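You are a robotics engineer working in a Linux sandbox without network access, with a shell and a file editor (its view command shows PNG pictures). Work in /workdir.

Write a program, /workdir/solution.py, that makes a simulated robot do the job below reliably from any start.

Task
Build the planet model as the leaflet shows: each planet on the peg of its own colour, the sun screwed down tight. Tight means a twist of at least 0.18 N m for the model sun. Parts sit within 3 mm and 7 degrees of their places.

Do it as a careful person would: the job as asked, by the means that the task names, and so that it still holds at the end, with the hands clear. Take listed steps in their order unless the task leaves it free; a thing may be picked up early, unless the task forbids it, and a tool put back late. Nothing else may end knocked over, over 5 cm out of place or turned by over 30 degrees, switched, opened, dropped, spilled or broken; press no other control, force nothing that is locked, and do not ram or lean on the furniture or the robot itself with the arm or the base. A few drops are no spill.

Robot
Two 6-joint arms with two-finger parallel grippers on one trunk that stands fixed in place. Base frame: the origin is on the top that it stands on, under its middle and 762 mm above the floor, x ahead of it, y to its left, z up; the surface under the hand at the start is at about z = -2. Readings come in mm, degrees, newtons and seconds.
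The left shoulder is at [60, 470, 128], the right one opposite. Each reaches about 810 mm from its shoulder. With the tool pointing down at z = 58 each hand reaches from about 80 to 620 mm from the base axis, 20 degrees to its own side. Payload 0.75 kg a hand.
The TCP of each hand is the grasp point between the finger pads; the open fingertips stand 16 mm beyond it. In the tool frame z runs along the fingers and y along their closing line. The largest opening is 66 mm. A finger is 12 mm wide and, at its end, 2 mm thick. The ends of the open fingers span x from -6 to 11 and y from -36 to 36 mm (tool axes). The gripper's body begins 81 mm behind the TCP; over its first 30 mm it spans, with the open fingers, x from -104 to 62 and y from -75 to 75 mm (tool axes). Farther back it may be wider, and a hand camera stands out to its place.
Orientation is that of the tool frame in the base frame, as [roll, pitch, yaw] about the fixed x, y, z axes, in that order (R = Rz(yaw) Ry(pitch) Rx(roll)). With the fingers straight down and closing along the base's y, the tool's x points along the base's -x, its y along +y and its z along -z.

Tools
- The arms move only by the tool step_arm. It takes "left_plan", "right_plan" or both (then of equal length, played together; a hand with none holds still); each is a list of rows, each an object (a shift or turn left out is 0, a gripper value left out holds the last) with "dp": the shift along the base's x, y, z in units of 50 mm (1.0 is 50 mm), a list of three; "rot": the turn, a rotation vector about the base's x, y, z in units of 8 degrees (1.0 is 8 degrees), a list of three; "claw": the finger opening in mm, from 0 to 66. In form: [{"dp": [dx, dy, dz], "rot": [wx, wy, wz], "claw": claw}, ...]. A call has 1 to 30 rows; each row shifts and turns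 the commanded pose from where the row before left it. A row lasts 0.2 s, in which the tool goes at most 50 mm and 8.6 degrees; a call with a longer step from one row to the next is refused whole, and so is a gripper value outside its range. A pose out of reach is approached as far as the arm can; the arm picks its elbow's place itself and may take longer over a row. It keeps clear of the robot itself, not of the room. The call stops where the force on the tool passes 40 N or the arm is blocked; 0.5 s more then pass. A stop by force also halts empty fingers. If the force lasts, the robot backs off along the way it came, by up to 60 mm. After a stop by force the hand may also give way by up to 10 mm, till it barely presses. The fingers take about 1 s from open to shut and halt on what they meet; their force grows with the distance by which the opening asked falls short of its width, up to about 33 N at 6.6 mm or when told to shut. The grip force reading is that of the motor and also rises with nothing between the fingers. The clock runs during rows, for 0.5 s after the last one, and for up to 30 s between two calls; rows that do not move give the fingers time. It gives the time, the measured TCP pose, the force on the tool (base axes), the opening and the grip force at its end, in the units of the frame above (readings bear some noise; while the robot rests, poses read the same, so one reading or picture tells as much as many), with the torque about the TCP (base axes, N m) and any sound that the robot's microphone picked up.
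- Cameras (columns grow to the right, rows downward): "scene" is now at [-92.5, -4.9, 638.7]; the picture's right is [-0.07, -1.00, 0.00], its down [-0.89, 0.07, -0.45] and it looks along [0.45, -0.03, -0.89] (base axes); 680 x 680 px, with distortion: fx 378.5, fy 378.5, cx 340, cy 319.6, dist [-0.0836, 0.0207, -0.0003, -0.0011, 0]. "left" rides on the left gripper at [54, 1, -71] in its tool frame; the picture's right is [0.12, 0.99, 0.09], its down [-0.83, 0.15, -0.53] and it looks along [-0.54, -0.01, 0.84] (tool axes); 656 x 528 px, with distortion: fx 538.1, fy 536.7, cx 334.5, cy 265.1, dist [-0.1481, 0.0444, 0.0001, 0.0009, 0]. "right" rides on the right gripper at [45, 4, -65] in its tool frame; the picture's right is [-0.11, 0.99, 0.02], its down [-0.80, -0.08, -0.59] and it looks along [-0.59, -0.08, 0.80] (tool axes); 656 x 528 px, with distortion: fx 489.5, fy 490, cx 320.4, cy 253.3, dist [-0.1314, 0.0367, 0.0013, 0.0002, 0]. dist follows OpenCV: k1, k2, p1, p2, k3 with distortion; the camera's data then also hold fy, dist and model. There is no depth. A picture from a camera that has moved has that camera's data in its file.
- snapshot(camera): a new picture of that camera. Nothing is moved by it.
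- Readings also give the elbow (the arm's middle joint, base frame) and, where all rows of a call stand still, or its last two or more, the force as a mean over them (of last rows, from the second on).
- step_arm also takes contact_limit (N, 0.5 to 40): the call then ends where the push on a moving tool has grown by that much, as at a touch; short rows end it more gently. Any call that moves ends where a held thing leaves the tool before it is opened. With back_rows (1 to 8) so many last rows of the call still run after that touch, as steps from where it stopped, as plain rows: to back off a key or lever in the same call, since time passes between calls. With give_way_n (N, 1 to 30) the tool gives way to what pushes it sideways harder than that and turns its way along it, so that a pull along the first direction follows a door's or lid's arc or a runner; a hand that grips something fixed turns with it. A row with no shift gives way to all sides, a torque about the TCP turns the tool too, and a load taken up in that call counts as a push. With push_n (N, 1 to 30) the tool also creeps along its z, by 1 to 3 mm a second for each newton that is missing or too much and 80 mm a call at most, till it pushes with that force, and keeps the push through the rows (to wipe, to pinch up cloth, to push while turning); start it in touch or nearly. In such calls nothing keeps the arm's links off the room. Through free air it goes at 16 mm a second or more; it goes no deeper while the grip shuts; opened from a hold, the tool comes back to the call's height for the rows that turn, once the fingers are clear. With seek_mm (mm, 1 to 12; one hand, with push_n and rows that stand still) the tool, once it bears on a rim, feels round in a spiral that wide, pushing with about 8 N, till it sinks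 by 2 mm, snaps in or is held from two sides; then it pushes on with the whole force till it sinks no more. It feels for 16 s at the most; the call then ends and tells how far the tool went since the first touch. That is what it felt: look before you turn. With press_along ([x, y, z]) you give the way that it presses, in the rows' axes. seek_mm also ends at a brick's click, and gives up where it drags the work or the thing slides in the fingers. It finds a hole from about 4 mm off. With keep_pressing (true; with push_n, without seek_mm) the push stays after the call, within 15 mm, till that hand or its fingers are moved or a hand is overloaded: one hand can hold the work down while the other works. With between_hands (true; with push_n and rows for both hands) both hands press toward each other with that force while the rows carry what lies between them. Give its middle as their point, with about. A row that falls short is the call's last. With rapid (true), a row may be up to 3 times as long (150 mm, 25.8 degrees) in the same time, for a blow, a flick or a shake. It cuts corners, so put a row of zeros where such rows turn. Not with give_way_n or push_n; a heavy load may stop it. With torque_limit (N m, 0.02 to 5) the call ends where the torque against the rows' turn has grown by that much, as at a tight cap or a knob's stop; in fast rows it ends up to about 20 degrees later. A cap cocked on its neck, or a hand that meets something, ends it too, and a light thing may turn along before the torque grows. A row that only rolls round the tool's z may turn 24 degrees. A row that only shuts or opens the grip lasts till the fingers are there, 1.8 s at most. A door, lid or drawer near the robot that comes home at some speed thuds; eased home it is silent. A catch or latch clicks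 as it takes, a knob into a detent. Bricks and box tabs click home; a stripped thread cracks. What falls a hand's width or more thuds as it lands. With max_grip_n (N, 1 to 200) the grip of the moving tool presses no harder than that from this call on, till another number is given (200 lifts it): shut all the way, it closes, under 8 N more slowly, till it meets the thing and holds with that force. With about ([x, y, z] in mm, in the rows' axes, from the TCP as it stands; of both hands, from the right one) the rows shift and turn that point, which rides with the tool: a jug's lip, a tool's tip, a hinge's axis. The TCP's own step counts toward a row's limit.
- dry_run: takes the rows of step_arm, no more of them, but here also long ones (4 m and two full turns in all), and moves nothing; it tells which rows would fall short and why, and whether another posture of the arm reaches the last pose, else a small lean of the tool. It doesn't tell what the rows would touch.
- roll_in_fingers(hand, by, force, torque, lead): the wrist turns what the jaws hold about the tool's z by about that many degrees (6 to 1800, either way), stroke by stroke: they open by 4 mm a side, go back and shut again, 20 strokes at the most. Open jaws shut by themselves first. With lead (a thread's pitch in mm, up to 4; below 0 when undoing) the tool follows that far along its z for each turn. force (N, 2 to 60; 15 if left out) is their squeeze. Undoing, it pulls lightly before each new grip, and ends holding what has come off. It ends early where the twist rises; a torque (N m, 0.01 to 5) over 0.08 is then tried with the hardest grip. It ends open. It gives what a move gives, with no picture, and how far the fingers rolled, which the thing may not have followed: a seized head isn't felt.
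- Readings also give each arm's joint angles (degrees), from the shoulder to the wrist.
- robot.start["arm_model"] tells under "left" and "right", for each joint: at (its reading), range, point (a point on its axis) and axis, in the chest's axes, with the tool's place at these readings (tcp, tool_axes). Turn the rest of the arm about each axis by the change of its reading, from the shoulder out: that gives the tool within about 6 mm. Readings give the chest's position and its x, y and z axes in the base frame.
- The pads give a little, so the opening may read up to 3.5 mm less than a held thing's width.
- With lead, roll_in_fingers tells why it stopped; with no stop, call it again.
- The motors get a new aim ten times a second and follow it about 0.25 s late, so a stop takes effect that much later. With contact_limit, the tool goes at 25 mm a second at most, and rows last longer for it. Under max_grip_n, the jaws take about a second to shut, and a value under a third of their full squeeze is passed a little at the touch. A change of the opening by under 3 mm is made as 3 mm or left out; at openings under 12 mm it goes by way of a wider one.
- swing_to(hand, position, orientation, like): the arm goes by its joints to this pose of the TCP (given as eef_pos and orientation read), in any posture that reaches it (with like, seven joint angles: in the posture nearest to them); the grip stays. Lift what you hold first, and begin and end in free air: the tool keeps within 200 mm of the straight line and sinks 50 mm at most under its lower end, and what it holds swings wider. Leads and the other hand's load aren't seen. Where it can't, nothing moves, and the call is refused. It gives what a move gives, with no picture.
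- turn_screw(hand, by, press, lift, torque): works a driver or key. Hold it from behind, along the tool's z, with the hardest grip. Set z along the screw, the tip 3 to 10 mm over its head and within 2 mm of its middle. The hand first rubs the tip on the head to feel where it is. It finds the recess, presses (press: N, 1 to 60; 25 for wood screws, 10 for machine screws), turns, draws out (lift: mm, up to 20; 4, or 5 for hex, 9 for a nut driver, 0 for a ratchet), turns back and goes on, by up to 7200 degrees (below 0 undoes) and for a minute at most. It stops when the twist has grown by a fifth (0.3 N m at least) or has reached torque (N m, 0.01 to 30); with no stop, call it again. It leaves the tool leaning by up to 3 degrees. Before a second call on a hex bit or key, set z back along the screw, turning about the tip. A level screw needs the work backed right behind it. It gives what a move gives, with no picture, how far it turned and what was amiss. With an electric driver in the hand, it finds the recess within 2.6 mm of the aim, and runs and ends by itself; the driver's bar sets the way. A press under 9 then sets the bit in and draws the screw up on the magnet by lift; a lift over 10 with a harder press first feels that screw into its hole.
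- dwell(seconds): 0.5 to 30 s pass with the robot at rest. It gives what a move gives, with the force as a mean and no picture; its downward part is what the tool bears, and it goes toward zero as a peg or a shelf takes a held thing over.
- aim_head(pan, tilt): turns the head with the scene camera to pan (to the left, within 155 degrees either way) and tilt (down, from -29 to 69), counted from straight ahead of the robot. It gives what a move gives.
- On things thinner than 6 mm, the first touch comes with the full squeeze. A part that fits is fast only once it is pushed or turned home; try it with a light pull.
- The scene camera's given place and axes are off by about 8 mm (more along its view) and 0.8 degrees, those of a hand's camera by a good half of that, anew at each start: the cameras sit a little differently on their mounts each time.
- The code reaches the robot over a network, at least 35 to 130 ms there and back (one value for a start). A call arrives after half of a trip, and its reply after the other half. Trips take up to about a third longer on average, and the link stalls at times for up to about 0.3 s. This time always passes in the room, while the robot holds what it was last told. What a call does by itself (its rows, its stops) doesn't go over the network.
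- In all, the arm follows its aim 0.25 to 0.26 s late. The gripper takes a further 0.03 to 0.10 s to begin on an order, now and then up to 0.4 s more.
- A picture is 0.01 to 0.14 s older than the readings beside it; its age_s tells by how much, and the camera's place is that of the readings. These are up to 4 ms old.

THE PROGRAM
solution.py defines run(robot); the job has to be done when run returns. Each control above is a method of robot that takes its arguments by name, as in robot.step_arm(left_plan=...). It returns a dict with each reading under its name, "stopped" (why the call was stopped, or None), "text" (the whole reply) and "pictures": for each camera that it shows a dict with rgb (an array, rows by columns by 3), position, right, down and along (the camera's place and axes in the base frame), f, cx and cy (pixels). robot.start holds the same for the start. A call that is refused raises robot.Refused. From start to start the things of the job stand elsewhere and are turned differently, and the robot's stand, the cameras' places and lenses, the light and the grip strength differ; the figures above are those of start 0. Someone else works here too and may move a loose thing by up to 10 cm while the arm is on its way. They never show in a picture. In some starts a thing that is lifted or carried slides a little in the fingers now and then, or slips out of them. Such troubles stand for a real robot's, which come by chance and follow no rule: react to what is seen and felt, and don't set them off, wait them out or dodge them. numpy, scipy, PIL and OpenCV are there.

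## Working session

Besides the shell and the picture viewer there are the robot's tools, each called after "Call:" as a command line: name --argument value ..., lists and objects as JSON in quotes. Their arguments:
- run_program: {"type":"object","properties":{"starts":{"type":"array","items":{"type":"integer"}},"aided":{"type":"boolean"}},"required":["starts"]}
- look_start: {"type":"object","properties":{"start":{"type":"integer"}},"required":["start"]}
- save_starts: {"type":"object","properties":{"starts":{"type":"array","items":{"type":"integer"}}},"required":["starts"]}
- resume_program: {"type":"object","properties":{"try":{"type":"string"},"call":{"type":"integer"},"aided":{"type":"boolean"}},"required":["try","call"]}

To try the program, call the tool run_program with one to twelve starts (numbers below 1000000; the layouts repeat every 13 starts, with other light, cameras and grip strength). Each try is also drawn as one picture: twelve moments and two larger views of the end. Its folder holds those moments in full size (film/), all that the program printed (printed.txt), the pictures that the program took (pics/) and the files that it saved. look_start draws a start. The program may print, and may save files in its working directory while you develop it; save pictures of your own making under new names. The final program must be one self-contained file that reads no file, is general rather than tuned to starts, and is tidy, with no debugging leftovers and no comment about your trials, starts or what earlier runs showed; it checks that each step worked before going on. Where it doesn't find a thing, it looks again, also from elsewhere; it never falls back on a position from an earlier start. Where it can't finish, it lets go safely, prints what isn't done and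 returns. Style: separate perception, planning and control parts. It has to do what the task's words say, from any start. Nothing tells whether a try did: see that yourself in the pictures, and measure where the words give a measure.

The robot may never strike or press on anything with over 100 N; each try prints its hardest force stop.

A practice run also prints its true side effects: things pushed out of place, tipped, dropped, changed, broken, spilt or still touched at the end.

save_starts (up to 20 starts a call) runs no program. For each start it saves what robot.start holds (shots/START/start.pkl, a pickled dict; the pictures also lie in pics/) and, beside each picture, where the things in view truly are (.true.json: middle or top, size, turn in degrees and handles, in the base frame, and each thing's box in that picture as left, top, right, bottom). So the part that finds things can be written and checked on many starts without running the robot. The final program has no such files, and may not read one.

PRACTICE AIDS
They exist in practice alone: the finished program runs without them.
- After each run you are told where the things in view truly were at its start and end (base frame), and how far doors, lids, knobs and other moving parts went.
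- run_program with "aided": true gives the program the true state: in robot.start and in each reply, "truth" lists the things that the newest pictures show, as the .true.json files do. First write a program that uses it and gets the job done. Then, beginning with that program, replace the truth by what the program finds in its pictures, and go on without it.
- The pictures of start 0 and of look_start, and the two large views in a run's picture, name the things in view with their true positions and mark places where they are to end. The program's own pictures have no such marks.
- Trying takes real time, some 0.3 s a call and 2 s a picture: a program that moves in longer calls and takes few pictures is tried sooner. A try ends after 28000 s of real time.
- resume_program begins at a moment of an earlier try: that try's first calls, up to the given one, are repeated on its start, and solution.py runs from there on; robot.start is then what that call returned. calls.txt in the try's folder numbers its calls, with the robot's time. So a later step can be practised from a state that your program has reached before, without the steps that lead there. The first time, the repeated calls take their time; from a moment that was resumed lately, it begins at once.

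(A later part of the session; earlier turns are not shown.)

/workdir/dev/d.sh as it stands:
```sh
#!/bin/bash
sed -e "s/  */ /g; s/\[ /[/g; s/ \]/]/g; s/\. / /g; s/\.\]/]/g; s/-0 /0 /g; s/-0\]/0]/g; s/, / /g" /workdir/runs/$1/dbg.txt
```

```bash
cd /workdir && sed -n 290,547p dev/src/f_job.py
```

```text
        """Mounts what a hand holds, or sets it down for a better grip."""
        part = hand.part
        options = [(*release_for(hand, part, hand.held, goal, self.bench), goal) for goal in self._goals(hand, part)]
        cost, release, goal = min(options, key=lambda option: option[0])
        dbg('deliver', round(cost, 1), goal.penalty, manner(release))
        if not np.isfinite(cost):
            raise Trouble(f'the {part.name} cannot be brought to its place as it is held')
        if not goal.final:
            return self._set_down(hand, release)
        pressing = self._thread(hand, release)
        self._let_go(hand, pressing, part.travel + 10)
        hand.slide(stand_off(hand, hand.tool, 25))
        self._check_seat(hand, part)

    def lay_aside(self, hand):
        """Sets what a hand holds down on the free table."""
        options = [release_for(hand, hand.part, hand.held, goal, self.bench)
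                   for goal in resting_places(hand, hand.part, self.bench)]
        self._set_down(hand, min(options, key=lambda option: option[0])[1])

    def _set_down(self, hand, release):
        self.crew.go(hand, hand.joints_for(raised(release, 30)))
        hand.slide(raised(release, 14), 8)
        self._let_go(hand, hand.lower(20), 45)

    def _sight(self, hand, reach):
        """Measures the held part and its seat in one picture, and gives the seat."""
        view = hand.look()
        self._check_grip(hand, view)
        seat = self.bench.track_seat(view, hand.part, hand.load) if self.bench.track_model(view, hand.load, reach) else None
        if seat is None:
            raise Trouble(f'the seat of the {hand.part.name} is not where it was')
        return seat

    def _thread(self, hand, release):
        """Slides the held part onto its carrier as far as it goes, and gives how far the hand presses beyond."""
        part = hand.part
        sight = unit(release[:3, 0] * [1, 1, 0])

        def mouth():
            return carry(hand.held, -part.foot * UP)

        def hover():
            return carry(seat, (part.travel - part.foot) * UP) + along * sight + across * np.cross(UP, sight)

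        def height():
            return carry(inverse(seat) @ hand.tool, mouth())[2] + part.foot

        self.crew.go(hand, hand.joints_for(stand_off(hand, raised(release, part.travel), 30)))
        seat = self._sight(hand, 8)
        for along, across in self.AIMS:
            spin = 0 if part.kind == 'arm' else yaw_of(inverse(seat) @ release @ hand.held)
            slant = hand.slant(seat[:3, 3] - self.bench.base[:3, 3] + 10 * sight)
            hand.slide(shifted(seat @ pose(part.travel * UP, rot_z(spin)) @ inverse(hand.held), 14 * slant), 8)
            hand.bring(mouth(), hover() + 6 * slant)
            seat = self._sight(hand, 3)
            hand.bring(mouth(), hover() + 2.5 * slant)
            if np.linalg.norm(hand.bring(mouth(), hover())[:2]) > 0.7:
                hand.bring(mouth(), hover())
            pressing = hand.lower(height() - part.thread)
            dbg('lowered', carry(inverse(seat) @ hand.tool, mouth()) + part.foot * UP, pressing)
            if pressing and height() < part.travel - 5.5:
                for _ in range(2):
                    if height() > part.thread + 1.8:
                        ring = 2.2 * np.r_[0, round_about(6), 1, 0]
                        hand.nudge(*np.diff(np.c_[ring.real, ring.imag, 0 * ring.real], axis=0), free=False)
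                        pressing = hand.lower(height() - part.thread)
                        dbg('wiggled', carry(inverse(seat) @ hand.tool, mouth()) + part.foot * UP, pressing)
                return pressing
            hand.nudge((pressing + part.travel - height() + 8) * UP)
        raise Trouble(f'the {part.name} does not go on')

    def _check_seat(self, hand, part):
        """Books a part as mounted if it is seen to sit on its seat."""
        bench, view = self.bench, hand.look()
        if not bench.track_model(view, [], 6):
            raise Trouble('the model is not where it was')
        fit = bench.fit_on_seat(view, part)
        off_seat = inverse(bench.seat_of(part)) @ fit.pose
        dbg('RESULT', part.name, show(off_seat), truth(part.name), truth('base'))
        if not fit.holds(0.45) or np.linalg.norm(off_seat[:2, 3]) > 3 + part.thread:
            raise Trouble(f'the {part.name} did not stay on')
        bench.loose[part.name] = fit.pose
        if part.thread:
            self._screw(hand, part)
        elif off_seat[2, 3] > 2.4 or tilt_of(off_seat) > 6:
            return
        del bench.loose[part.name]
        bench.mounted[part.name] = part.seat @ pose(rot=rot_z(yaw_of(off_seat)))

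    def _screw(self, hand, part):
        """Screws the sun, which stands on its stud, down tight."""
        bench, name = self.bench, part.name
        middle = np.array([0.0, 0.0, -2.0])

        def grip():
            away = bench.loose[name][:3, 3] - hand.chain.shoulder
            rot = tool_rot(np.degrees(np.arctan2(away[1], away[0])) + self.STROKE)
            return pose(bench.loose[name][:3, 3] - rot @ middle, rot)

        def sight_ball():
            view, at = hand.look(), bench.loose[name]
            start = best_twist(view, part.shape[:1], at, level_shifts(view, at, 8))
            fit = fit_shape(view, part.shape[:1], start, trust(4, 1), first_reach=12.0)
            note('ball', view, part.shape[:1], fit, at, fit.pose[:3, 3] - bench.seat_of(part)[:3, 3], truth('sun'), truth('base'))
            if not fit.holds():
                raise Trouble('the sun has left its stud')
            bench.loose[name] = fit.pose

        self.crew.go(hand, hand.joints_for(raised(grip(), 45)), 66)
        sight_ball()
        self._close_on(hand, part, grip())
        for _ in range(12):
            hand.nudge(-3 * UP, free=False)
            dbg('before', hand.roll_angle, hand.twist, force(hand), show(hand.tool))
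            done = not hand.roll(self.STROKE - hand.roll_angle, torque_limit=0.12)
            dbg('after', hand.roll_angle, hand.twist, force(hand), show(hand.tool))
            if done:
                for _ in range(12):
                    hand.roll(3)
                    dbg('tighten', hand.roll_angle, hand.twist, force(hand), show(hand.tool))
                    if hand.twist > self.TIGHT:
                        break
            hand.set_fingers(66)
            dbg('opened', hand.roll_angle, hand.twist, force(hand), show(hand.tool))
            if done:
                sight_ball()
                hand.slide(raised(hand.tool, 55))
                self.scout.find_model(hand)
                return
            hand.roll(-self.STROKE - hand.roll_angle)
            sight_ball()
            hand.slide(grip())
            hand.bring(middle, bench.loose[name][:3, 3])
            self._shut(hand, part)
        raise Trouble('the sun does not come tight')


class Job:
    """Goes through the leaflet's steps and deals with what goes wrong."""

    TRIES = 6

    def __init__(self, robot):
        self.bench = Bench()
        self.crew = Crew(robot, self.bench)
        self.scout = Scout(self.crew)
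        self.fitter = Fitter(self.crew, self.scout)
        self.last_seen = {}

    def prepare(self):
        """Calibrates both hands into one frame, brings the base near and finds the parts."""
        bench, crew, scout = self.bench, self.crew, self.scout
        scout.get_bearings()
        views = scout.calibrate(crew.right, 0.03)
        bench.table = bench.base[2, 3]
        scout.measure_tray('left', views)
        for tries_left in reversed(range(4)):
            try:
                self.fitter.move_base()
                break
            except Trouble as trouble:
                if not tries_left:
                    raise
                self._recover(trouble)
        scout.survey(crew.right, ['globe'])
        scout.find_model(crew.right)
        by_right = levelled(bench.base)
        scout.calibrate(crew.left, 0.004)
        if np.linalg.norm((by_right - bench.base)[:3, 3]) > 20:
            by_left = bench.base
            scout.find_model(crew.right)
            by_right, bench.base = levelled(bench.base), by_left
        by_right[2, 3] = bench.table
        crew.left.calibration.frame, bench.base = by_right @ inverse(bench.base), by_right
        scout.survey(crew.left, ['arm', 'ring'])

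    def _holder(self):
        return next((hand for hand in self.crew.hands if hand.part), None)

    def _lose(self, name):
        """Forgets where a part is, so that it will be searched for."""
        self.last_seen[name] = self.bench.pose_of(name)[:3, 3]
        self.bench.loose.pop(name, None)
        self.bench.mounted.pop(name, None)

    def _recover(self, trouble):
        """Draws the working hand back, sees whether it still holds its part, and finds the model again."""
        print(f'Trying again: {trouble}.')
        dbg('TROUBLE', trouble)
        for hand in self.crew.out:
            if hand.part:
                hand.set_fingers(0)
                if hand.opening < hand.part.width / 2:
                    self.last_seen[hand.part.name], hand.part = hand.tool[:3, 3], None
            if not hand.part:
                hand.set_fingers(hand.opening + 8)
            rises = [raised(hand.tool, height) for height in np.linspace(self.bench.table + 180 - hand.tool[2, 3], 0, 6)]
            top = next((T for T in rises if hand.reaches(T) and T[2, 3] > hand.tool[2, 3]), None)
            if top is not None:
                hand.slide(top, free=False)
        self.scout.find_model(next(iter(self.crew.out), self.crew.right))

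    def mount(self, name):
        """Mounts one part; gives up after some tries and then leaves the hands empty."""
        bench, part = self.bench, self.bench.kit.parts[name]
        tray = bench.trays['right' if part.kind == 'globe' else 'left']
        for tries in range(self.TRIES):
            try:
                if self._holder() and tries % 3 == 0:
                    self.fitter.lay_aside(self._holder())
                if not self._holder() and name not in bench.loose:
                    self.scout.search(part, self.last_seen.get(name, tray.place[:3, 3]))
                self.fitter.deliver(self._holder() or self.fitter.take(part))
            except Trouble as trouble:
                if name in bench.loose:
                    self._lose(name)
                self._recover(trouble)
            if name in bench.mounted:
                return
        if self._holder():
            self.fitter.lay_aside(self._holder())

    def build(self):
        for _ in range(3):
            for name in self.to_do():
                if self.bench.kit.parts[name].carrier in ('base', *self.bench.mounted):
                    self.mount(name)
                if self.bench.kit.parts[name].carrier == 'base' and name not in self.bench.mounted:
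                    return
            strays = self.scout.strays()
            for name in reversed(list(self.bench.mounted)):
                if {name, self.bench.kit.parts[name].carrier} & set(strays):
                    self._lose(name)
            if not self.to_do():
                return

    def to_do(self):
        return [name for name in LEAFLET_ORDER if name not in self.bench.mounted]

    def finish(self):
        if self._holder():
            self.fitter.lay_aside(self._holder())
        self.crew.park()


def run(robot):
    job = Job(robot)
    try:
        job.prepare()
        job.build()
    except Trouble as trouble:
        print(f'Giving up: {trouble}.')
    try:
        job.finish()
    except Trouble as trouble:
        print(f'The hands are not clear: {trouble}.')
    print(f'Not done: {", ".join(job.to_do())}.' if job.to_do() else 'The planet model is built.')
```

Call:
run_program --starts '[0,5,7,11]' --aided true

```text
start 0: the program ran to its end; ended at 1547 s after 674 calls; force stops 0; side effects: fob press was pushed out of place; picture: runs/014_start0/film.png
truly, at the start (base frame, mm): star base middle [290.0, -23.0, 39.0], turned -55.0 degrees; white orbit arm middle [214.0, 232.0, 22.0], turned 89.0 degrees; orange orbit arm middle [264.0, 261.0, 22.0], turned -86.0 degrees; pink orbit arm middle [311.0, 263.0, 22.0], turned 89.0 degrees; purple orbit arm middle [381.0, 286.0, 22.0], turned 90.0 degrees; planet mercury middle [186.0, -267.0, 18.0], turned 18.0 degrees; planet venus middle [280.0, -408.0, 20.0], turned -91.0 degrees; planet earth middle [222.0, -388.0, 20.0], turned -110.0 degrees; planet mars middle [342.0, -284.0, 19.0], turned -68.0 degrees; planet jupiter middle [288.0, -314.0,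 27.0], turned 134.0 degrees; planet saturn middle [189.0, -333.0, 24.0], turned 173.0 degrees; planet uranus middle [272.0, -227.0, 23.0], turned 22.0 degrees; planet neptune middle [339.0, -209.0, 22.0], turned 119.0 degrees; planet ring middle [377.0, 175.0, 16.0], turned -79.0 degrees; model sun middle [365.0, -386.0, 38.0], turned 50.0 degrees; crank sharpener crank middle [518.0, 412.0, 90.0], turned to -0.0 degrees (shut 0.0, open 360.0)
truly, at the end (base frame, mm): star base middle [245.0, -4.0, 39.0], turned -134.0 degrees; white orbit arm middle [241.0, -8.0, 31.0], turned -135.0 degrees; orange orbit arm middle [239.0, 2.0, 43.0], turned 135.0 degrees; pink orbit arm middle [245.0, -10.0, 55.0], turned -90.0 degrees; purple orbit arm middle [250.0, -4.0, 67.0], turned 0.0 degrees; planet mercury middle [186.0, -267.0, 18.0], turned 18.0 degrees; planet venus middle [280.0, -408.0, 20.0], turned -91.0 degrees; planet earth middle [222.0, -388.0, 20.0], turned -110.0 degrees; planet mars middle [342.0, -284.0, 19.0], turned -68.0 degrees; planet jupiter middle [288.0, -314.0, 27.0], turned 134.0 degrees; planet saturn middle [189.0, -333.0, 24.0], turned 173.0 degrees; planet uranus middle [272.0, -227.0, 23.0], turned 22.0 degrees; planet neptune middle [339.0, -209.0, 22.0], turned 119.0 degrees; planet ring middle [377.0, 175.0, 16.0], turned -79.0 degrees; model sun middle [245.0, -4.0, 108.0], turned -154.0 degrees; blunt pencil middle [276.0, 449.0, 2.0], turned 92.0 degrees
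truly, parts that move: crank sharpener crank turns from 0 (shut) to 360 (open) degrees: -0 at the start, -0 to -0 on the way, -0 at the end; motif dial turns from 0 (shut) to 70 (open) degrees: 70 at the start, 69 to 70 on the way, 69.8 at the end; bead heat press switch slides from 0 (shut) to 14 (open) mm: 0 at the start, 0 to 0 on the way, 0 at the end
Trying again: the sun does not go on.
Trying again: the sun did not stay on.
Trying again: the model is not where it was.
Trying again: the left hand fell short of its goal.
Trying again: the sun is nowhere to be seen.
Trying again: the sun is nowhere to be seen.
Not done: sun, mercury, venus, earth, mars, jupiter, saturn, uranus, neptune, ring.

start 5: the program ran to its end; ended at 1296 s after 709 calls; force stops 0; side effects: none; picture: runs/014_start5/film.png
truly, at the start (base frame, mm): star base middle [338.0, -100.0, 31.0], turned -127.0 degrees; white orbit arm middle [256.0, 170.0, 15.0], turned -96.0 degrees; orange orbit arm middle [307.0, 174.0, 15.0], turned -96.0 degrees; pink orbit arm middle [358.0, 180.0, 15.0], turned -96.0 degrees; purple orbit arm middle [408.0, 176.0, 15.0], turned -96.0 degrees; planet mercury middle [235.0, -473.0, 11.0], turned -86.0 degrees; planet venus middle [378.0, -391.0, 13.0], turned -86.0 degrees; planet earth middle [226.0, -326.0, 13.0], turned -86.0 degrees; planet mars middle [309.0, -469.0, 12.0], turned -86.0 degrees; planet jupiter middle [304.0, -395.0, 20.0], turned -86.0 degrees; planet saturn middle [231.0, -400.0, 17.0], turned -86.0 degrees; planet uranus middle [373.0, -317.0, 16.0], turned -86.0 degrees; planet neptune middle [300.0, -322.0, 15.0], turned -86.0 degrees; planet ring middle [397.0, 77.0, 10.0], turned -96.0 degrees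; model sun middle [379.0, -461.0, 30.0], turned -86.0 degrees; parts tray middle [304.0, -395.0, -1.0], turned -86.0 degrees
truly, at the end (base frame, mm): star base middle [208.0, -69.0, 31.0], turned 172.0 degrees; white orbit arm middle [204.0, -68.0, 24.0], turned 171.0 degrees; orange orbit arm middle [209.0, -61.0, 35.0], turned 82.0 degrees; pink orbit arm middle [204.0, -72.0, 46.0], turned -142.0 degrees; purple orbit arm middle [212.0, -72.0, 58.0], turned -51.0 degrees; planet mercury middle [233.0, -473.0, 11.0], turned -86.0 degrees; planet venus middle [239.0, -105.0, 74.0], turned -62.0 degrees; planet earth middle [250.0, -36.0, 63.0], turned -65.0 degrees; planet mars middle [158.0, -108.0, 62.0], turned 38.0 degrees; planet jupiter middle [90.0, -198.0, 16.0], turned -56.0 degrees; planet saturn middle [228.0, -400.0, 17.0], turned -87.0 degrees; planet uranus middle [370.0, -318.0, 16.0], turned -87.0 degrees; planet neptune middle [297.0, -322.0, 15.0], turned -87.0 degrees; planet ring middle [397.0, 77.0, 10.0], turned -96.0 degrees; model sun middle [208.0, -69.0, 91.0], turned 106.0 degrees; parts tray middle [301.0, -395.0, -1.0], turned -87.0 degrees
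truly, parts that move: motif dial turns from 0 (shut) to 70 (open) degrees: 0 at the start, 0 to 0 on the way, 0 at the end; bead heat press switch slides from 0 (shut) to 14 (open) mm: 0 at the start, 0 to 0 on the way, 0 at the end
Trying again: stopped in row 5 (left hand): the held thing left the tool; the commanded pose is now the measured one.
Trying again: the seat of the sun is not where it was.
Trying again: the seat of the sun is not where it was.
Trying again: the seat of the sun is not where it was.
Trying again: the right hand fell short of its goal.
Trying again: the right hand fell short of its goal.
Trying again: the right hand fell short of its goal.
Trying again: the right hand fell short of its goal.
Trying again: the right hand fell short of its goal.
Trying again: the right hand fell short of its goal.
Trying again: the jupiter is not as it was.
Trying again: the seat of the jupiter is not where it was.
Giving up: the model cannot be made out.
Not done: mercury, jupiter, saturn, uranus, neptune, ring.

start 7: the program ran to its end; ended at 792 s after 502 calls; force stops 1, the hardest at 51 N; side effects: orrery mercury is still touched; picture: runs/014_start7/film.png
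truly, at the start (base frame, mm): star base middle [289.0, -9.0, 38.0], turned -71.0 degrees; white orbit arm middle [211.0, 214.0, 22.0], turned 100.0 degrees; orange orbit arm middle [271.0, 239.0, 22.0], turned -79.0 degrees; pink orbit arm middle [314.0, 254.0, 22.0], turned -83.0 degrees; purple orbit arm middle [363.0, 268.0, 22.0], turned -84.0 degrees; planet mercury middle [279.0, -318.0, 17.0], turned -14.0 degrees; planet venus middle [301.0, -467.0, 19.0], turned -160.0 degrees; planet earth middle [369.0, -444.0, 19.0], turned -106.0 degrees; planet mars middle [431.0, -319.0, 18.0], turned -24.0 degrees; planet jupiter middle [341.0, -356.0, 27.0], turned -21.0 degrees; planet saturn middle [284.0, -373.0, 23.0], turned 122.0 degrees; planet uranus middle [399.0, -270.0, 22.0], turned 123.0 degrees; planet neptune middle [324.0, -300.0, 21.0], turned -6.0 degrees; planet ring middle [384.0, 159.0, 16.0], turned 87.0 degrees; model sun middle [434.0, -408.0, 37.0], turned -17.0 degrees; parts tray middle [291.0, 227.0, 7.0], turned -80.0 degrees
truly, at the end (base frame, mm): star base middle [211.0, 4.0, 38.0], turned 46.0 degrees; white orbit arm middle [215.0, 1.0, 30.0], turned -45.0 degrees; orange orbit arm middle [206.0, -1.0, 42.0], turned -136.0 degrees; pink orbit arm middle [217.0, 4.0, 54.0], turned 0.0 degrees; purple orbit arm middle [211.0, 9.0, 66.0], turned 91.0 degrees; planet mercury middle [109.0, -223.0, 48.0], turned -75.0 degrees; planet venus middle [301.0, -467.0, 19.0], turned -160.0 degrees; planet earth middle [369.0, -444.0, 19.0], turned -106.0 degrees; planet mars middle [431.0, -319.0, 18.0], turned -24.0 degrees; planet jupiter middle [341.0, -356.0, 27.0], turned -21.0 degrees; planet saturn middle [284.0, -373.0, 23.0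], turned 122.0 degrees; planet uranus middle [399.0, -270.0, 22.0], turned 123.0 degrees; planet neptune middle [324.0, -300.0, 21.0], turned -6.0 degrees; planet ring middle [384.0, 159.0, 16.0], turned 87.0 degrees; model sun middle [211.0, 4.0, 102.0], turned -121.0 degrees; blunt pencil middle [256.0, 427.0, 1.0], turned 97.0 degrees
truly, parts that move: motif dial turns from 0 (shut) to 70 (open) degrees: 0 at the start, 0 to 0 on the way, 0 at the end
Trying again: the sun does not go on.
Trying again: the seat of the mercury is not where it was.
Trying again: the seat of the mercury is not where it was.
Giving up: the model cannot be made out.
The hands are not clear: stopped in row 4 (right hand): the force on the tool passed its limit at 51 N (the readings are from after the stop); the commanded pose is now the measured one.
Not done: mercury, venus, earth, mars, jupiter, saturn, uranus, neptune, ring.

start 11: the program ran to its end; ended at 514 s after 286 calls; force stops 0; side effects: none; picture: runs/014_start11/film.png
truly, at the start (base frame, mm): star base middle [350.0, -88.0, 31.0], turned -97.0 degrees; white orbit arm middle [241.0, 149.0, 15.0], turned 99.0 degrees; orange orbit arm middle [297.0, 183.0, 15.0], turned 96.0 degrees; pink orbit arm middle [367.0, 174.0, 15.0], turned 85.0 degrees; purple orbit arm middle [418.0, 180.0, 15.0], turned -107.0 degrees; planet mercury middle [405.0, -318.0, 11.0], turned 13.0 degrees; planet venus middle [244.0, -272.0, 12.0], turned -96.0 degrees; planet earth middle [357.0, -393.0, 13.0], turned -121.0 degrees; planet mars middle [291.0, -405.0, 12.0], turned 32.0 degrees; planet jupiter middle [358.0, -327.0, 20.0], turned -135.0 degrees; planet saturn middle [260.0, -356.0,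 17.0], turned 166.0 degrees; planet uranus middle [421.0, -235.0, 15.0], turned 115.0 degrees; planet neptune middle [332.0, -270.0, 15.0], turned 89.0 degrees; planet ring middle [406.0, 75.0, 9.0], turned 76.0 degrees; model sun middle [433.0, -378.0, 30.0], turned 93.0 degrees; wooden star middle [353.0, 538.0, -6.0], turned 147.0 degrees
truly, at the end (base frame, mm): star base middle [228.0, -73.0, 31.0], turned -136.0 degrees; white orbit arm middle [224.0, -76.0, 24.0], turned -138.0 degrees; orange orbit arm middle [223.0, -68.0, 35.0], turned 133.0 degrees; pink orbit arm middle [228.0, -79.0, 47.0], turned -91.0 degrees; purple orbit arm middle [107.0, 199.0, 2.0], turned 104.0 degrees; planet mercury middle [405.0, -318.0, 11.0], turned 13.0 degrees; planet venus middle [244.0, -272.0, 12.0], turned -96.0 degrees; planet earth middle [357.0, -393.0, 13.0], turned -121.0 degrees; planet mars middle [291.0, -405.0, 12.0], turned 32.0 degrees; planet jupiter middle [358.0, -327.0, 20.0], turned -135.0 degrees; planet saturn middle [260.0, -356.0, 17.0], turned 166.0 degrees; planet uranus middle [421.0, -235.0, 15.0], turned 115.0 degrees; planet neptune middle [332.0, -270.0, 15.0], turned 89.0 degrees; planet ring middle [406.0, 75.0, 9.0], turned 76.0 degrees; model sun middle [433.0, -378.0, 30.0], turned 93.0 degrees; blunt pencil middle [316.0, 405.0, -5.0], turned 90.0 degrees
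truly, parts that move: motif dial turns from 0 (shut) to 70 (open) degrees: 70 at the start, 70 to 70 on the way, 70 at the end
Trying again: the purple cannot be brought to its place as it is held.
Trying again: the purple cannot be brought to its place as it is held.
Trying again: the purple cannot be brought to its place as it is held.
Trying again: the purple cannot be brought to its place as it is held.
Trying again: the purple cannot be brought to its place as it is held.
Trying again: the purple cannot be brought to its place as it is held.
Not done: purple, sun, mercury, venus, earth, mars, jupiter, saturn, uranus, neptune, ring.
```

```bash
cd /workdir && dev/d.sh 014_start5 | cut -c1-190 | sed -n 1,230p
```

```text
[19] calib right [0.38 0.24 0.3 0.13 0.27 0.15 0.24 0.24] [342.3 -101.9 -6.4] yaw -129.0 tilt [0 0] 0.94 [0.01 0.03 0.3 -1.05 -0.9 1.04 0 -0.03 0.01 0.03]
[19] tray left [331 143 -6.4] yaw -4.0 tilt [0 0] 221.0 was [330 148 -6.4] yaw -6.0 tilt [0 0]
[19] site [220 -55 -6.4] yaw -135.0 tilt [0 0] 0.25
[21] fit model [0.2 0.2 0.2 0 -0.1 -0.1] 0.75 282 8
[24] bring [-2.19 2.1 -0.52]
[25] bring [-0.46 0.26 0.2]
[26] bring [0.45 0.29 0.2]
[27] bring [0.43 -0.01 -0.62]
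[28] gripped 7.2 7.51
[35] found model [216.5 -58.5 -6.1] yaw -136.7 tilt [0 0.1] 14
[37] fit spot saturn [232.7 -400.6 21.2 0 0 0] 0.98 100
[37] fit spot neptune [303.5 -323.4 16.5 0 0 0] 0.87 100
[37] fit spot uranus [376.9 -319.5 18.1 0 0 0] 0.86 100
[37] fit spot venus [379.1 -393 18.2 0 0 0] 0.85 100
[37] fit spot mercury [237.1 -473.7 16.6 0 0 0] 0.84 100
[37] fit spot earth [229.8 -326.9 11.4 0 0 0] 0.8 100
[37] fit spot jupiter [309.9 -397.2 17.9 0 0 0] 0.8 100
[39] fit spot mars [312.8 -472 11.1 0 0 0] 0.89 100
[39] fit spot sun [381.8 -464 38.7 0 0 0] 0.6 100
[39] tray right [305 -397 -6.4] yaw 3.0 tilt [0 0] 225.0 was [304 -404 -6.4] yaw 2.0 tilt [0 0]
[41] found model [216.6 -58.4 -6.2] yaw -136.7 tilt [0 0.1] 14
[58] calib left [0.26 0.34 0.35 0.22 0.25 0.37 0.3 0.28] [204.5 -60.9 -5] yaw -137.1 tilt [0 0] 0.94 [-0.01 -0.05 0.06 2.27 0.37 0.96 0 -0.04 -0.04 -0.01]
[60] fit spot white [262.6 174.1 4.5 0.5 0.1 -96.1] 0.73 267
[60] fit spot orange [313.8 180.4 4 1.6 -1.7 -96.2] 0.71 337
[60] fit spot pink [365.5 183.8 3.6 1.3 -1.9 -96.3] 0.68 323
[60] fit spot purple [414.5 178.1 4.6 0.9 -0.5 -96.2] 0.72 322
[62] fit spot ring [402.8 75.3 5.8 0 -0.7 0] 0.97 207
[62] tray left [334 160 -6.4] yaw -7.0 tilt [0 0] 221.0 was [331 143 -6.4] yaw -4.0 tilt [0 0]
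[62] ===== white t 115.8 real 123 cpu 27
[62] plan left 5.4 0.0 h-97p10 h-137p10
[64] fit loose white [-0.3 -1 -1.5 -0.4 -0.4 -0.1] 0.7 233
[66] fit loose white [-0.2 0.3 -0.1 0 0.1 0] 0.72 227
[68] bring [-3.1 3.09 -3.76]
[69] bring [-0.16 0.25 -0.27]
[70] bring [-0.5 0.56 -0.04]
[71] bring [0.24 0.31 -0.42]
[72] gripped 22.0 22.52
[74] fit held white [-0.7 -0.2 0.3 0 0.5 -0.1] 0.73 179 127
[74] deliver 9.8 0.0 h-136p10
[76] fit held white [0 0 0 -0.1 -0.1 0] 0.63 179 127
[76] fit model [0 0.1 0.1 0 0 0.1] 0.9 133 9
[78] bring [-0.63 2.93 -2.82]
[79] fit held white [0 0 0 0 0 0] 0.62 179 127
[79] fit model [-0.1 -0.1 0 -0.1 0 -0.1] 0.89 173 6
[80] bring [1.07 -1.07 8.37]
[81] bring [0.25 -1.45 2.96]
[82] bring [-0.5 0.26 -3.23]
[83] lower 2.0 of 62.4 lag 6.0 [0.1 -0.7 0.9]
[83] lowered [1.04 2.06 60.34] 5.99
[86] bring [-2.28 0.89 -3.43]
[87] fit held white [0 0 0 0 0 0] 0.61 179 127
[87] fit model [0 0.2 0 0.1 0 0] 0.92 168 6
[88] bring [-0.52 -0.13 -0.09]
[89] bring [-0.67 -0.55 -0.22]
[90] bring [0.32 0.09 -0.52]
[91] lower 6.3 of 59.6 lag 1.7 [1.8 -3.5 -0.2]
[92] lower 10.5 of 59.6 lag 3.8 [0.7 -3.0 0.3]
[92] lowered [0.47 -0.03 49.12] 3.77
[94] lower 3.5 of 48.2 lag 4.5 [1.3 -2.8 -0.1]
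[94] wiggled [0.83 0.44 44.69] 4.46
[96] lower 4.7 of 43.4 lag 3.3 [1.4 -1.9 1.0]
[96] wiggled [0.47 0.37 38.69] 3.3
[101] fit model [0 -0.4 0.5 0 0.1 0] 0.77 188 8
[101] fit on seat white [-0.3 -0.1 -0.7 0.5 0.4 0.5] 0.68 187
[101] RESULT white [0.3 -0.2 -0.7] yaw 0.5 tilt [0 0.6] <white [209 -60 24] y-136 t0> <base [212 -57 31] y-134 t0>
[101] ===== orange t 191.6 real 234 cpu 53
[101] plan left 3.3 0.0 h-97p0 h133p-0
[103] fit loose orange [-0.6 0.1 0 0.3 1.6 0] 0.74 350
[105] fit loose orange [-0.2 -0.8 -1.3 -0.3 -0.1 0] 0.77 235
[107] bring [-2.89 1.67 -3.71]
[108] bring [-0.1 0.56 -0.07]
[109] bring [-0.26 0.36 0.15]
[110] bring [1.2 -0.57 0.99]
[111] gripped 22.0 22.52
[113] fit held orange [-1.3 0 0.1 -0.6 0.1 0.1] 0.76 123 1
[113] deliver 3.6 0.0 h134p-0
[115] fit held orange [0.1 -0.2 -2.2 -1.3 -0.4 -0.2] 0.76 143 2
[115] fit model [0 0.6 -0.5 0.1 0.1 0.1] 0.79 338 7
[117] bring [-0.22 -0.43 0.36]
[118] fit held orange [0 0 0 0 0 0] 0.75 143 127
[118] fit model [0 -0.1 -0.1 0 -0.1 0] 0.73 290 6
[119] bring [1.15 -0.26 -0.46]
[120] bring [0.1 -0.09 -0.62]
[121] lower 8.0 of 48.5 lag -0.0 [1.4 -6.4 -0.3]
[122] lower 14.3 of 48.5 lag 1.8 [0.7 -5.3 -0.2]
[123] lower 22.3 of 48.5 lag -0.0 [2.3 -6.3 -0.1]
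[124] lower 28.0 of 48.5 lag 2.3 [1.7 -5.2 0.6]
[125] lower 34.4 of 48.5 lag 1.5 [2.2 -4.8 -0.4]
[126] lower 39.2 of 48.5 lag 3.3 [0.6 -4.2 0.2]
[126] lowered [0.45 -0.2 9.35] 3.26
[128] lower 5.5 of 10.3 lag 2.5 [0.4 -1.4 1.2]
[129] lower 10.8 of 10.3 lag 2.7 [1.5 -0.7 2.4]
[130] lower 10.9 of 10.3 lag 4.9 [-1.5 4.7 11.4]
[130] wiggled [0.13 0 -0.62] 4.88
[135] fit model [0.2 0 0.3 0.1 0.1 0] 0.72 431 12
[135] fit on seat orange [-0.1 -0.1 0 -0.2 -0.1 0.6] 0.7 194
[135] RESULT orange [0 0.1 0] yaw 0.7 tilt [0.2 -0.1] <orange [207 -52 35] y134 t0> <base [212 -57 31] y-134 t0>
[135] ===== pink t 244.6 real 303 cpu 61
[135] plan left 0.5 0.0 h-52p12 h-47p10
[137] fit loose pink [-0.4 0.1 0.4 0.3 1.6 0] 0.91 238
[139] fit loose pink [-0.5 0 -0.1 -0.1 0.6 -0.1] 0.9 212
[141] bring [-4.3 0.17 -3.98]
[142] bring [0.03 0.91 -0.7]
[143] bring [1.3 0.03 1.65]
[144] bring [1.62 0.02 -0.48]
[145] gripped 21.7 22.52
[146] ROBOT step_arm ['stopped in row 5 (left hand): the held thing left the tool; the commanded pose is now the measured one']
[146] TROUBLE stopped in row 5 (left hand): the held thing left the tool; the commanded pose is now the measured one
[151] found model [217 -58.3 -6.3] yaw -136.8 tilt [0 0.1] 10
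[153] fit spot pink [365.1 183 4.1 1.8 -1.6 -89.5] 0.67 319
[153] plan left 0.4 0.0 h-45p11 h-47p10
[155] fit loose pink [-0.4 -0.2 -0.1 -0.4 1.7 -0.2] 0.89 236
[157] fit loose pink [-0.5 0.1 -0.2 0.1 0.6 0.1] 0.88 213
[159] bring [-0.12 3.12 -2.96]
[160] bring [0.28 0.73 -0.49]
[161] bring [-0.26 -0.02 0.23]
[162] bring [-0.15 -0.01 0.08]
[163] gripped 21.7 22.52
[165] fit held pink [0.8 0.4 -0.4 0.3 0.5 0.3] 0.84 171 1
[165] deliver 0.1 0.0 h-47p11
[167] fit held pink [0 0.2 0 0.8 -0.1 -0.3] 0.81 171 1
[167] fit model [-0.2 -0.3 0 0 -0.2 0.1] 0.72 426 8
[169] bring [0.81 4.48 -2.28]
[170] fit held pink [0 0 -0.1 0.1 -0.1 0] 0.82 171 1
[170] fit model [0 -0.2 0.3 0.1 0.1 -0.1] 0.69 437 None
[171] bring [-0.35 -1.52 8.84]
[172] bring [0.25 -1.53 3.74]
[173] bring [-0.17 -0.18 -1.85]
[174] lower 0.8 of 38.4 lag 7.2 [0.0 -1.9 0.7]
[174] lowered [2.11 0.77 37.65] 7.2
[177] bring [1.91 2.9 -5.94]
[178] fit held pink [0 0 0 0 0 0] 0.81 171 1
[178] fit model [-0.2 0.3 -0.4 0 0 -0.1] 0.69 436 None
[179] bring [1.3 0.09 1.82]
[180] bring [-0.94 -0.51 0.03]
[181] bring [-0.94 -0.51 0.03]
[182] lower 4.2 of 36.6 lag 3.8 [0.7 -4.0 -0.6]
[182] lowered [-0.33 0.73 32.38] 3.81
[185] bring [1.69 2.73 -3.05]
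[186] fit held pink [0 0 0 0 0 0] 0.8 171 1
[186] fit model [0 0.1 0.1 0.1 0.1 0.1] 0.71 434 5
[187] bring [0.16 -0.86 5.07]
[188] bring [1 -0.62 2.67]
[189] bring [-0.27 -0.62 -0.14]
[190] lower 2.2 of 36.7 lag 5.8 [-0.2 -0.7 0.0]
[190] lowered [-0.23 -0.2 34.52] 5.79
[193] bring [2.05 2.9 -4.4]
[194] fit held pink [0 0 0 0 0 0] 0.8 171 1
[194] fit model [0.2 -0.1 0.1 -0.1 -0.1 -0.1] 0.7 438 None
[195] bring [0.62 -0.07 4.15]
[196] bring [-0.77 -0.3 1.66]
[197] bring [-0.72 -1.02 1.77]
[198] lower 1.5 of 34.8 lag 6.5 [-1.1 1.6 10.5]
[198] lowered [0.83 1.71 33.31] 6.49
[201] bring [1.38 2.27 -4.21]
[202] fit held pink [0 0 0 0.1 0 0] 0.8 171 1
[202] fit model [-0.2 -0.3 -0.1 0 0 0] 0.69 439 None
[203] bring [1.72 0.46 -0.14]
[204] bring [-0.85 -0.08 -0.76]
[205] bring [-0.63 -0.38 0.24]
[206] lower 6.2 of 36.4 lag 1.8 [1.4 -4.4 -0.5]
[207] lower 9.8 of 36.4 lag 4.4 [0.7 -3.4 0.4]
[207] lowered [0.82 -0.2 26.56] 4.41
[209] lower 5.1 of 26.0 lag 2.9 [0.3 -1.4 3.1]
[210] lower 5.4 of 26.0 lag 7.7 [-3.8 6.4 11.5]
[210] wiggled [-0.03 0.15 20.62] 7.71
[212] lower 4.9 of 16.5 lag 3.1 [-0.6 1.5 2.2]
[213] lower 8.2 of 16.5 lag 4.7 [-2.5 4.0 7.2]
[213] wiggled [-0.04 0.09 8.34] 4.7
[218] fit model [0.2 0.2 0.4 0 0 0.1] 0.7 541 6
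[218] fit on seat pink [0.1 0.5 0.3 0.1 -0.4 0.8] 0.79 235
[218] RESULT pink [-0.5 0.1 0.3] yaw 0.9 tilt [0.1 -0.3] <pink [212 -63 46] y-91 t0> <base [212 -57 31] y-134 t0>
[218] ===== purple t 363.9 real 454 cpu 74
[218] plan left 4.8 0.0 h-142p-1 h-47p0
[220] fit loose purple [0 -0.1 -1.2 -0.6 0.6 0.2] 0.79 306
[222] fit loose purple [0 -0.1 0.1 -0.1 -0.3 0.1] 0.8 257
[224] bring [0.61 -0.67 0.65]
[225] bring [0.35 -0.33 0.14]
[226] bring [-0.49 0.24 -0.55]
[227] bring [0.31 0.23 -0.76]
[228] gripped 22.0 22.52
[230] fit held purple [-0.5 0.2 -0.1 0.2 1.4 -0.3] 0.76 174 1
[230] deliver 1.9 0.0 h-46p-1
[232] fit held purple [-0.1 0.1 0.1 0 0.3 -0.1] 0.84 174 1
[232] fit model [-0.3 0.3 -0.1 -0.1 0 0] 0.7 592 5
[234] bring [-0.15 0.49 2.34]
[235] fit held purple [0 0 0 0.3 -0.1 0] 0.83 174 1
[235] fit model [0.1 -0.2 -0.4 -0.1 0.1 0] 0.69 588 5
[236] bring [0.19 -0.66 3.34]
[237] bring [0.06 -0.27 0.81]
[238] lower 4.4 of 24.5 lag 3.6 [0.7 -2.7 0.6]
[238] lowered [0.71 -0.54 20.08] 3.57
[241] bring [2.37 1.57 -0.2]
[242] fit held purple [0 0.1 -2.3 0.6 0.3 -0.3] 0.79 176 1
[242] fit model [0.1 0.2 0.2 0.1 -0.1 -0.1] 0.7 601 None
[243] bring [0.11 0.05 0.32]
[244] bring [0.2 0.65 -0.89]
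[245] lower 8.1 of 26.2 lag -0.1 [0.3 -6.1 -0.2]
[246] lower 15.1 of 26.2 lag 0.9 [0.4 -5.8 0.8]
[247] lower 21.9 of 26.2 lag 1.2 [1.7 -5.8 -0.6]
[248] lower 26.5 of 26.2 lag 3.4 [0.0 -4.6 3.7]
[248] lowered [-0.26 -0.06 -0.34] 3.38
[253] fit model [-0.2 0.1 0.1 0 0 0] 0.72 629 5
[253] fit on seat purple [0.1 -0.1 -0.2 -0.7 0 0.1] 0.79 238
[253] RESULT purple [0.1 -0.1 -0.2] yaw 0.1 tilt [0 0.7] <purple [217 -57 58] y-1 t0> <base [212 -57 31] y-134 t0>
[253] ===== sun t 409.4 real 523 cpu 77
[253] plan right 2.1 0.0 h45p28 h73p28
[256] fit loose sun [-0.4 0.2 1 0 0 0] 0.96 71
[256] stem 0.0 0 colour 0.72
[258] fit loose sun [-0.1 -0.2 0.2 0 0 0] 0.95 84
[258] stem 0.0 0 colour 0.86
[260] bring [-5.25 1.19 -4.26]
[261] bring [0.38 -0.1 -0.24]
[262] bring [-0.44 -0.02 -0.13]
[263] bring [0.47 -0.51 0.36]
[264] gripped 42.9 45.04
[266] fit held sun [-0.3 0.3 -0.4 -0.4 0.6 0] 0.94 84 1
[266] deliver 0.0 0.0 h73p29
[268] fit held sun [0 0 0 -2.5 0.6 0] 0.86 83 1
[268] fit model [0.5 0.4 0 -0.2 0.1 -0.1] 0.74 167 None
[270] bring [-4.34 -3.81 -5.8]
[271] fit held sun [0 0.1 0 -0.9 0.2 0] 0.87 83 1
[271] fit model [-0.5 -0.5 0.7 0 0.1 -0.1] 0.78 120 None
[272] bring [0.42 0.27 2.5]
[273] bring [-0.53 0.23 0]
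[274] lower 2.6 of 7.3 lag 5.4 [-0.5 -1.6 5.8]
[274] lowered [-1.96 -1.07 11.44] 5.39
[277] bring [-3.06 -3.66 -9.65]
[278] fit held sun [0 0 0 0.4 -0.1 0] 0.9 83 1
[278] fit model [-0.3 0.2 0.1 0 0 0] 0.84 91 None
```

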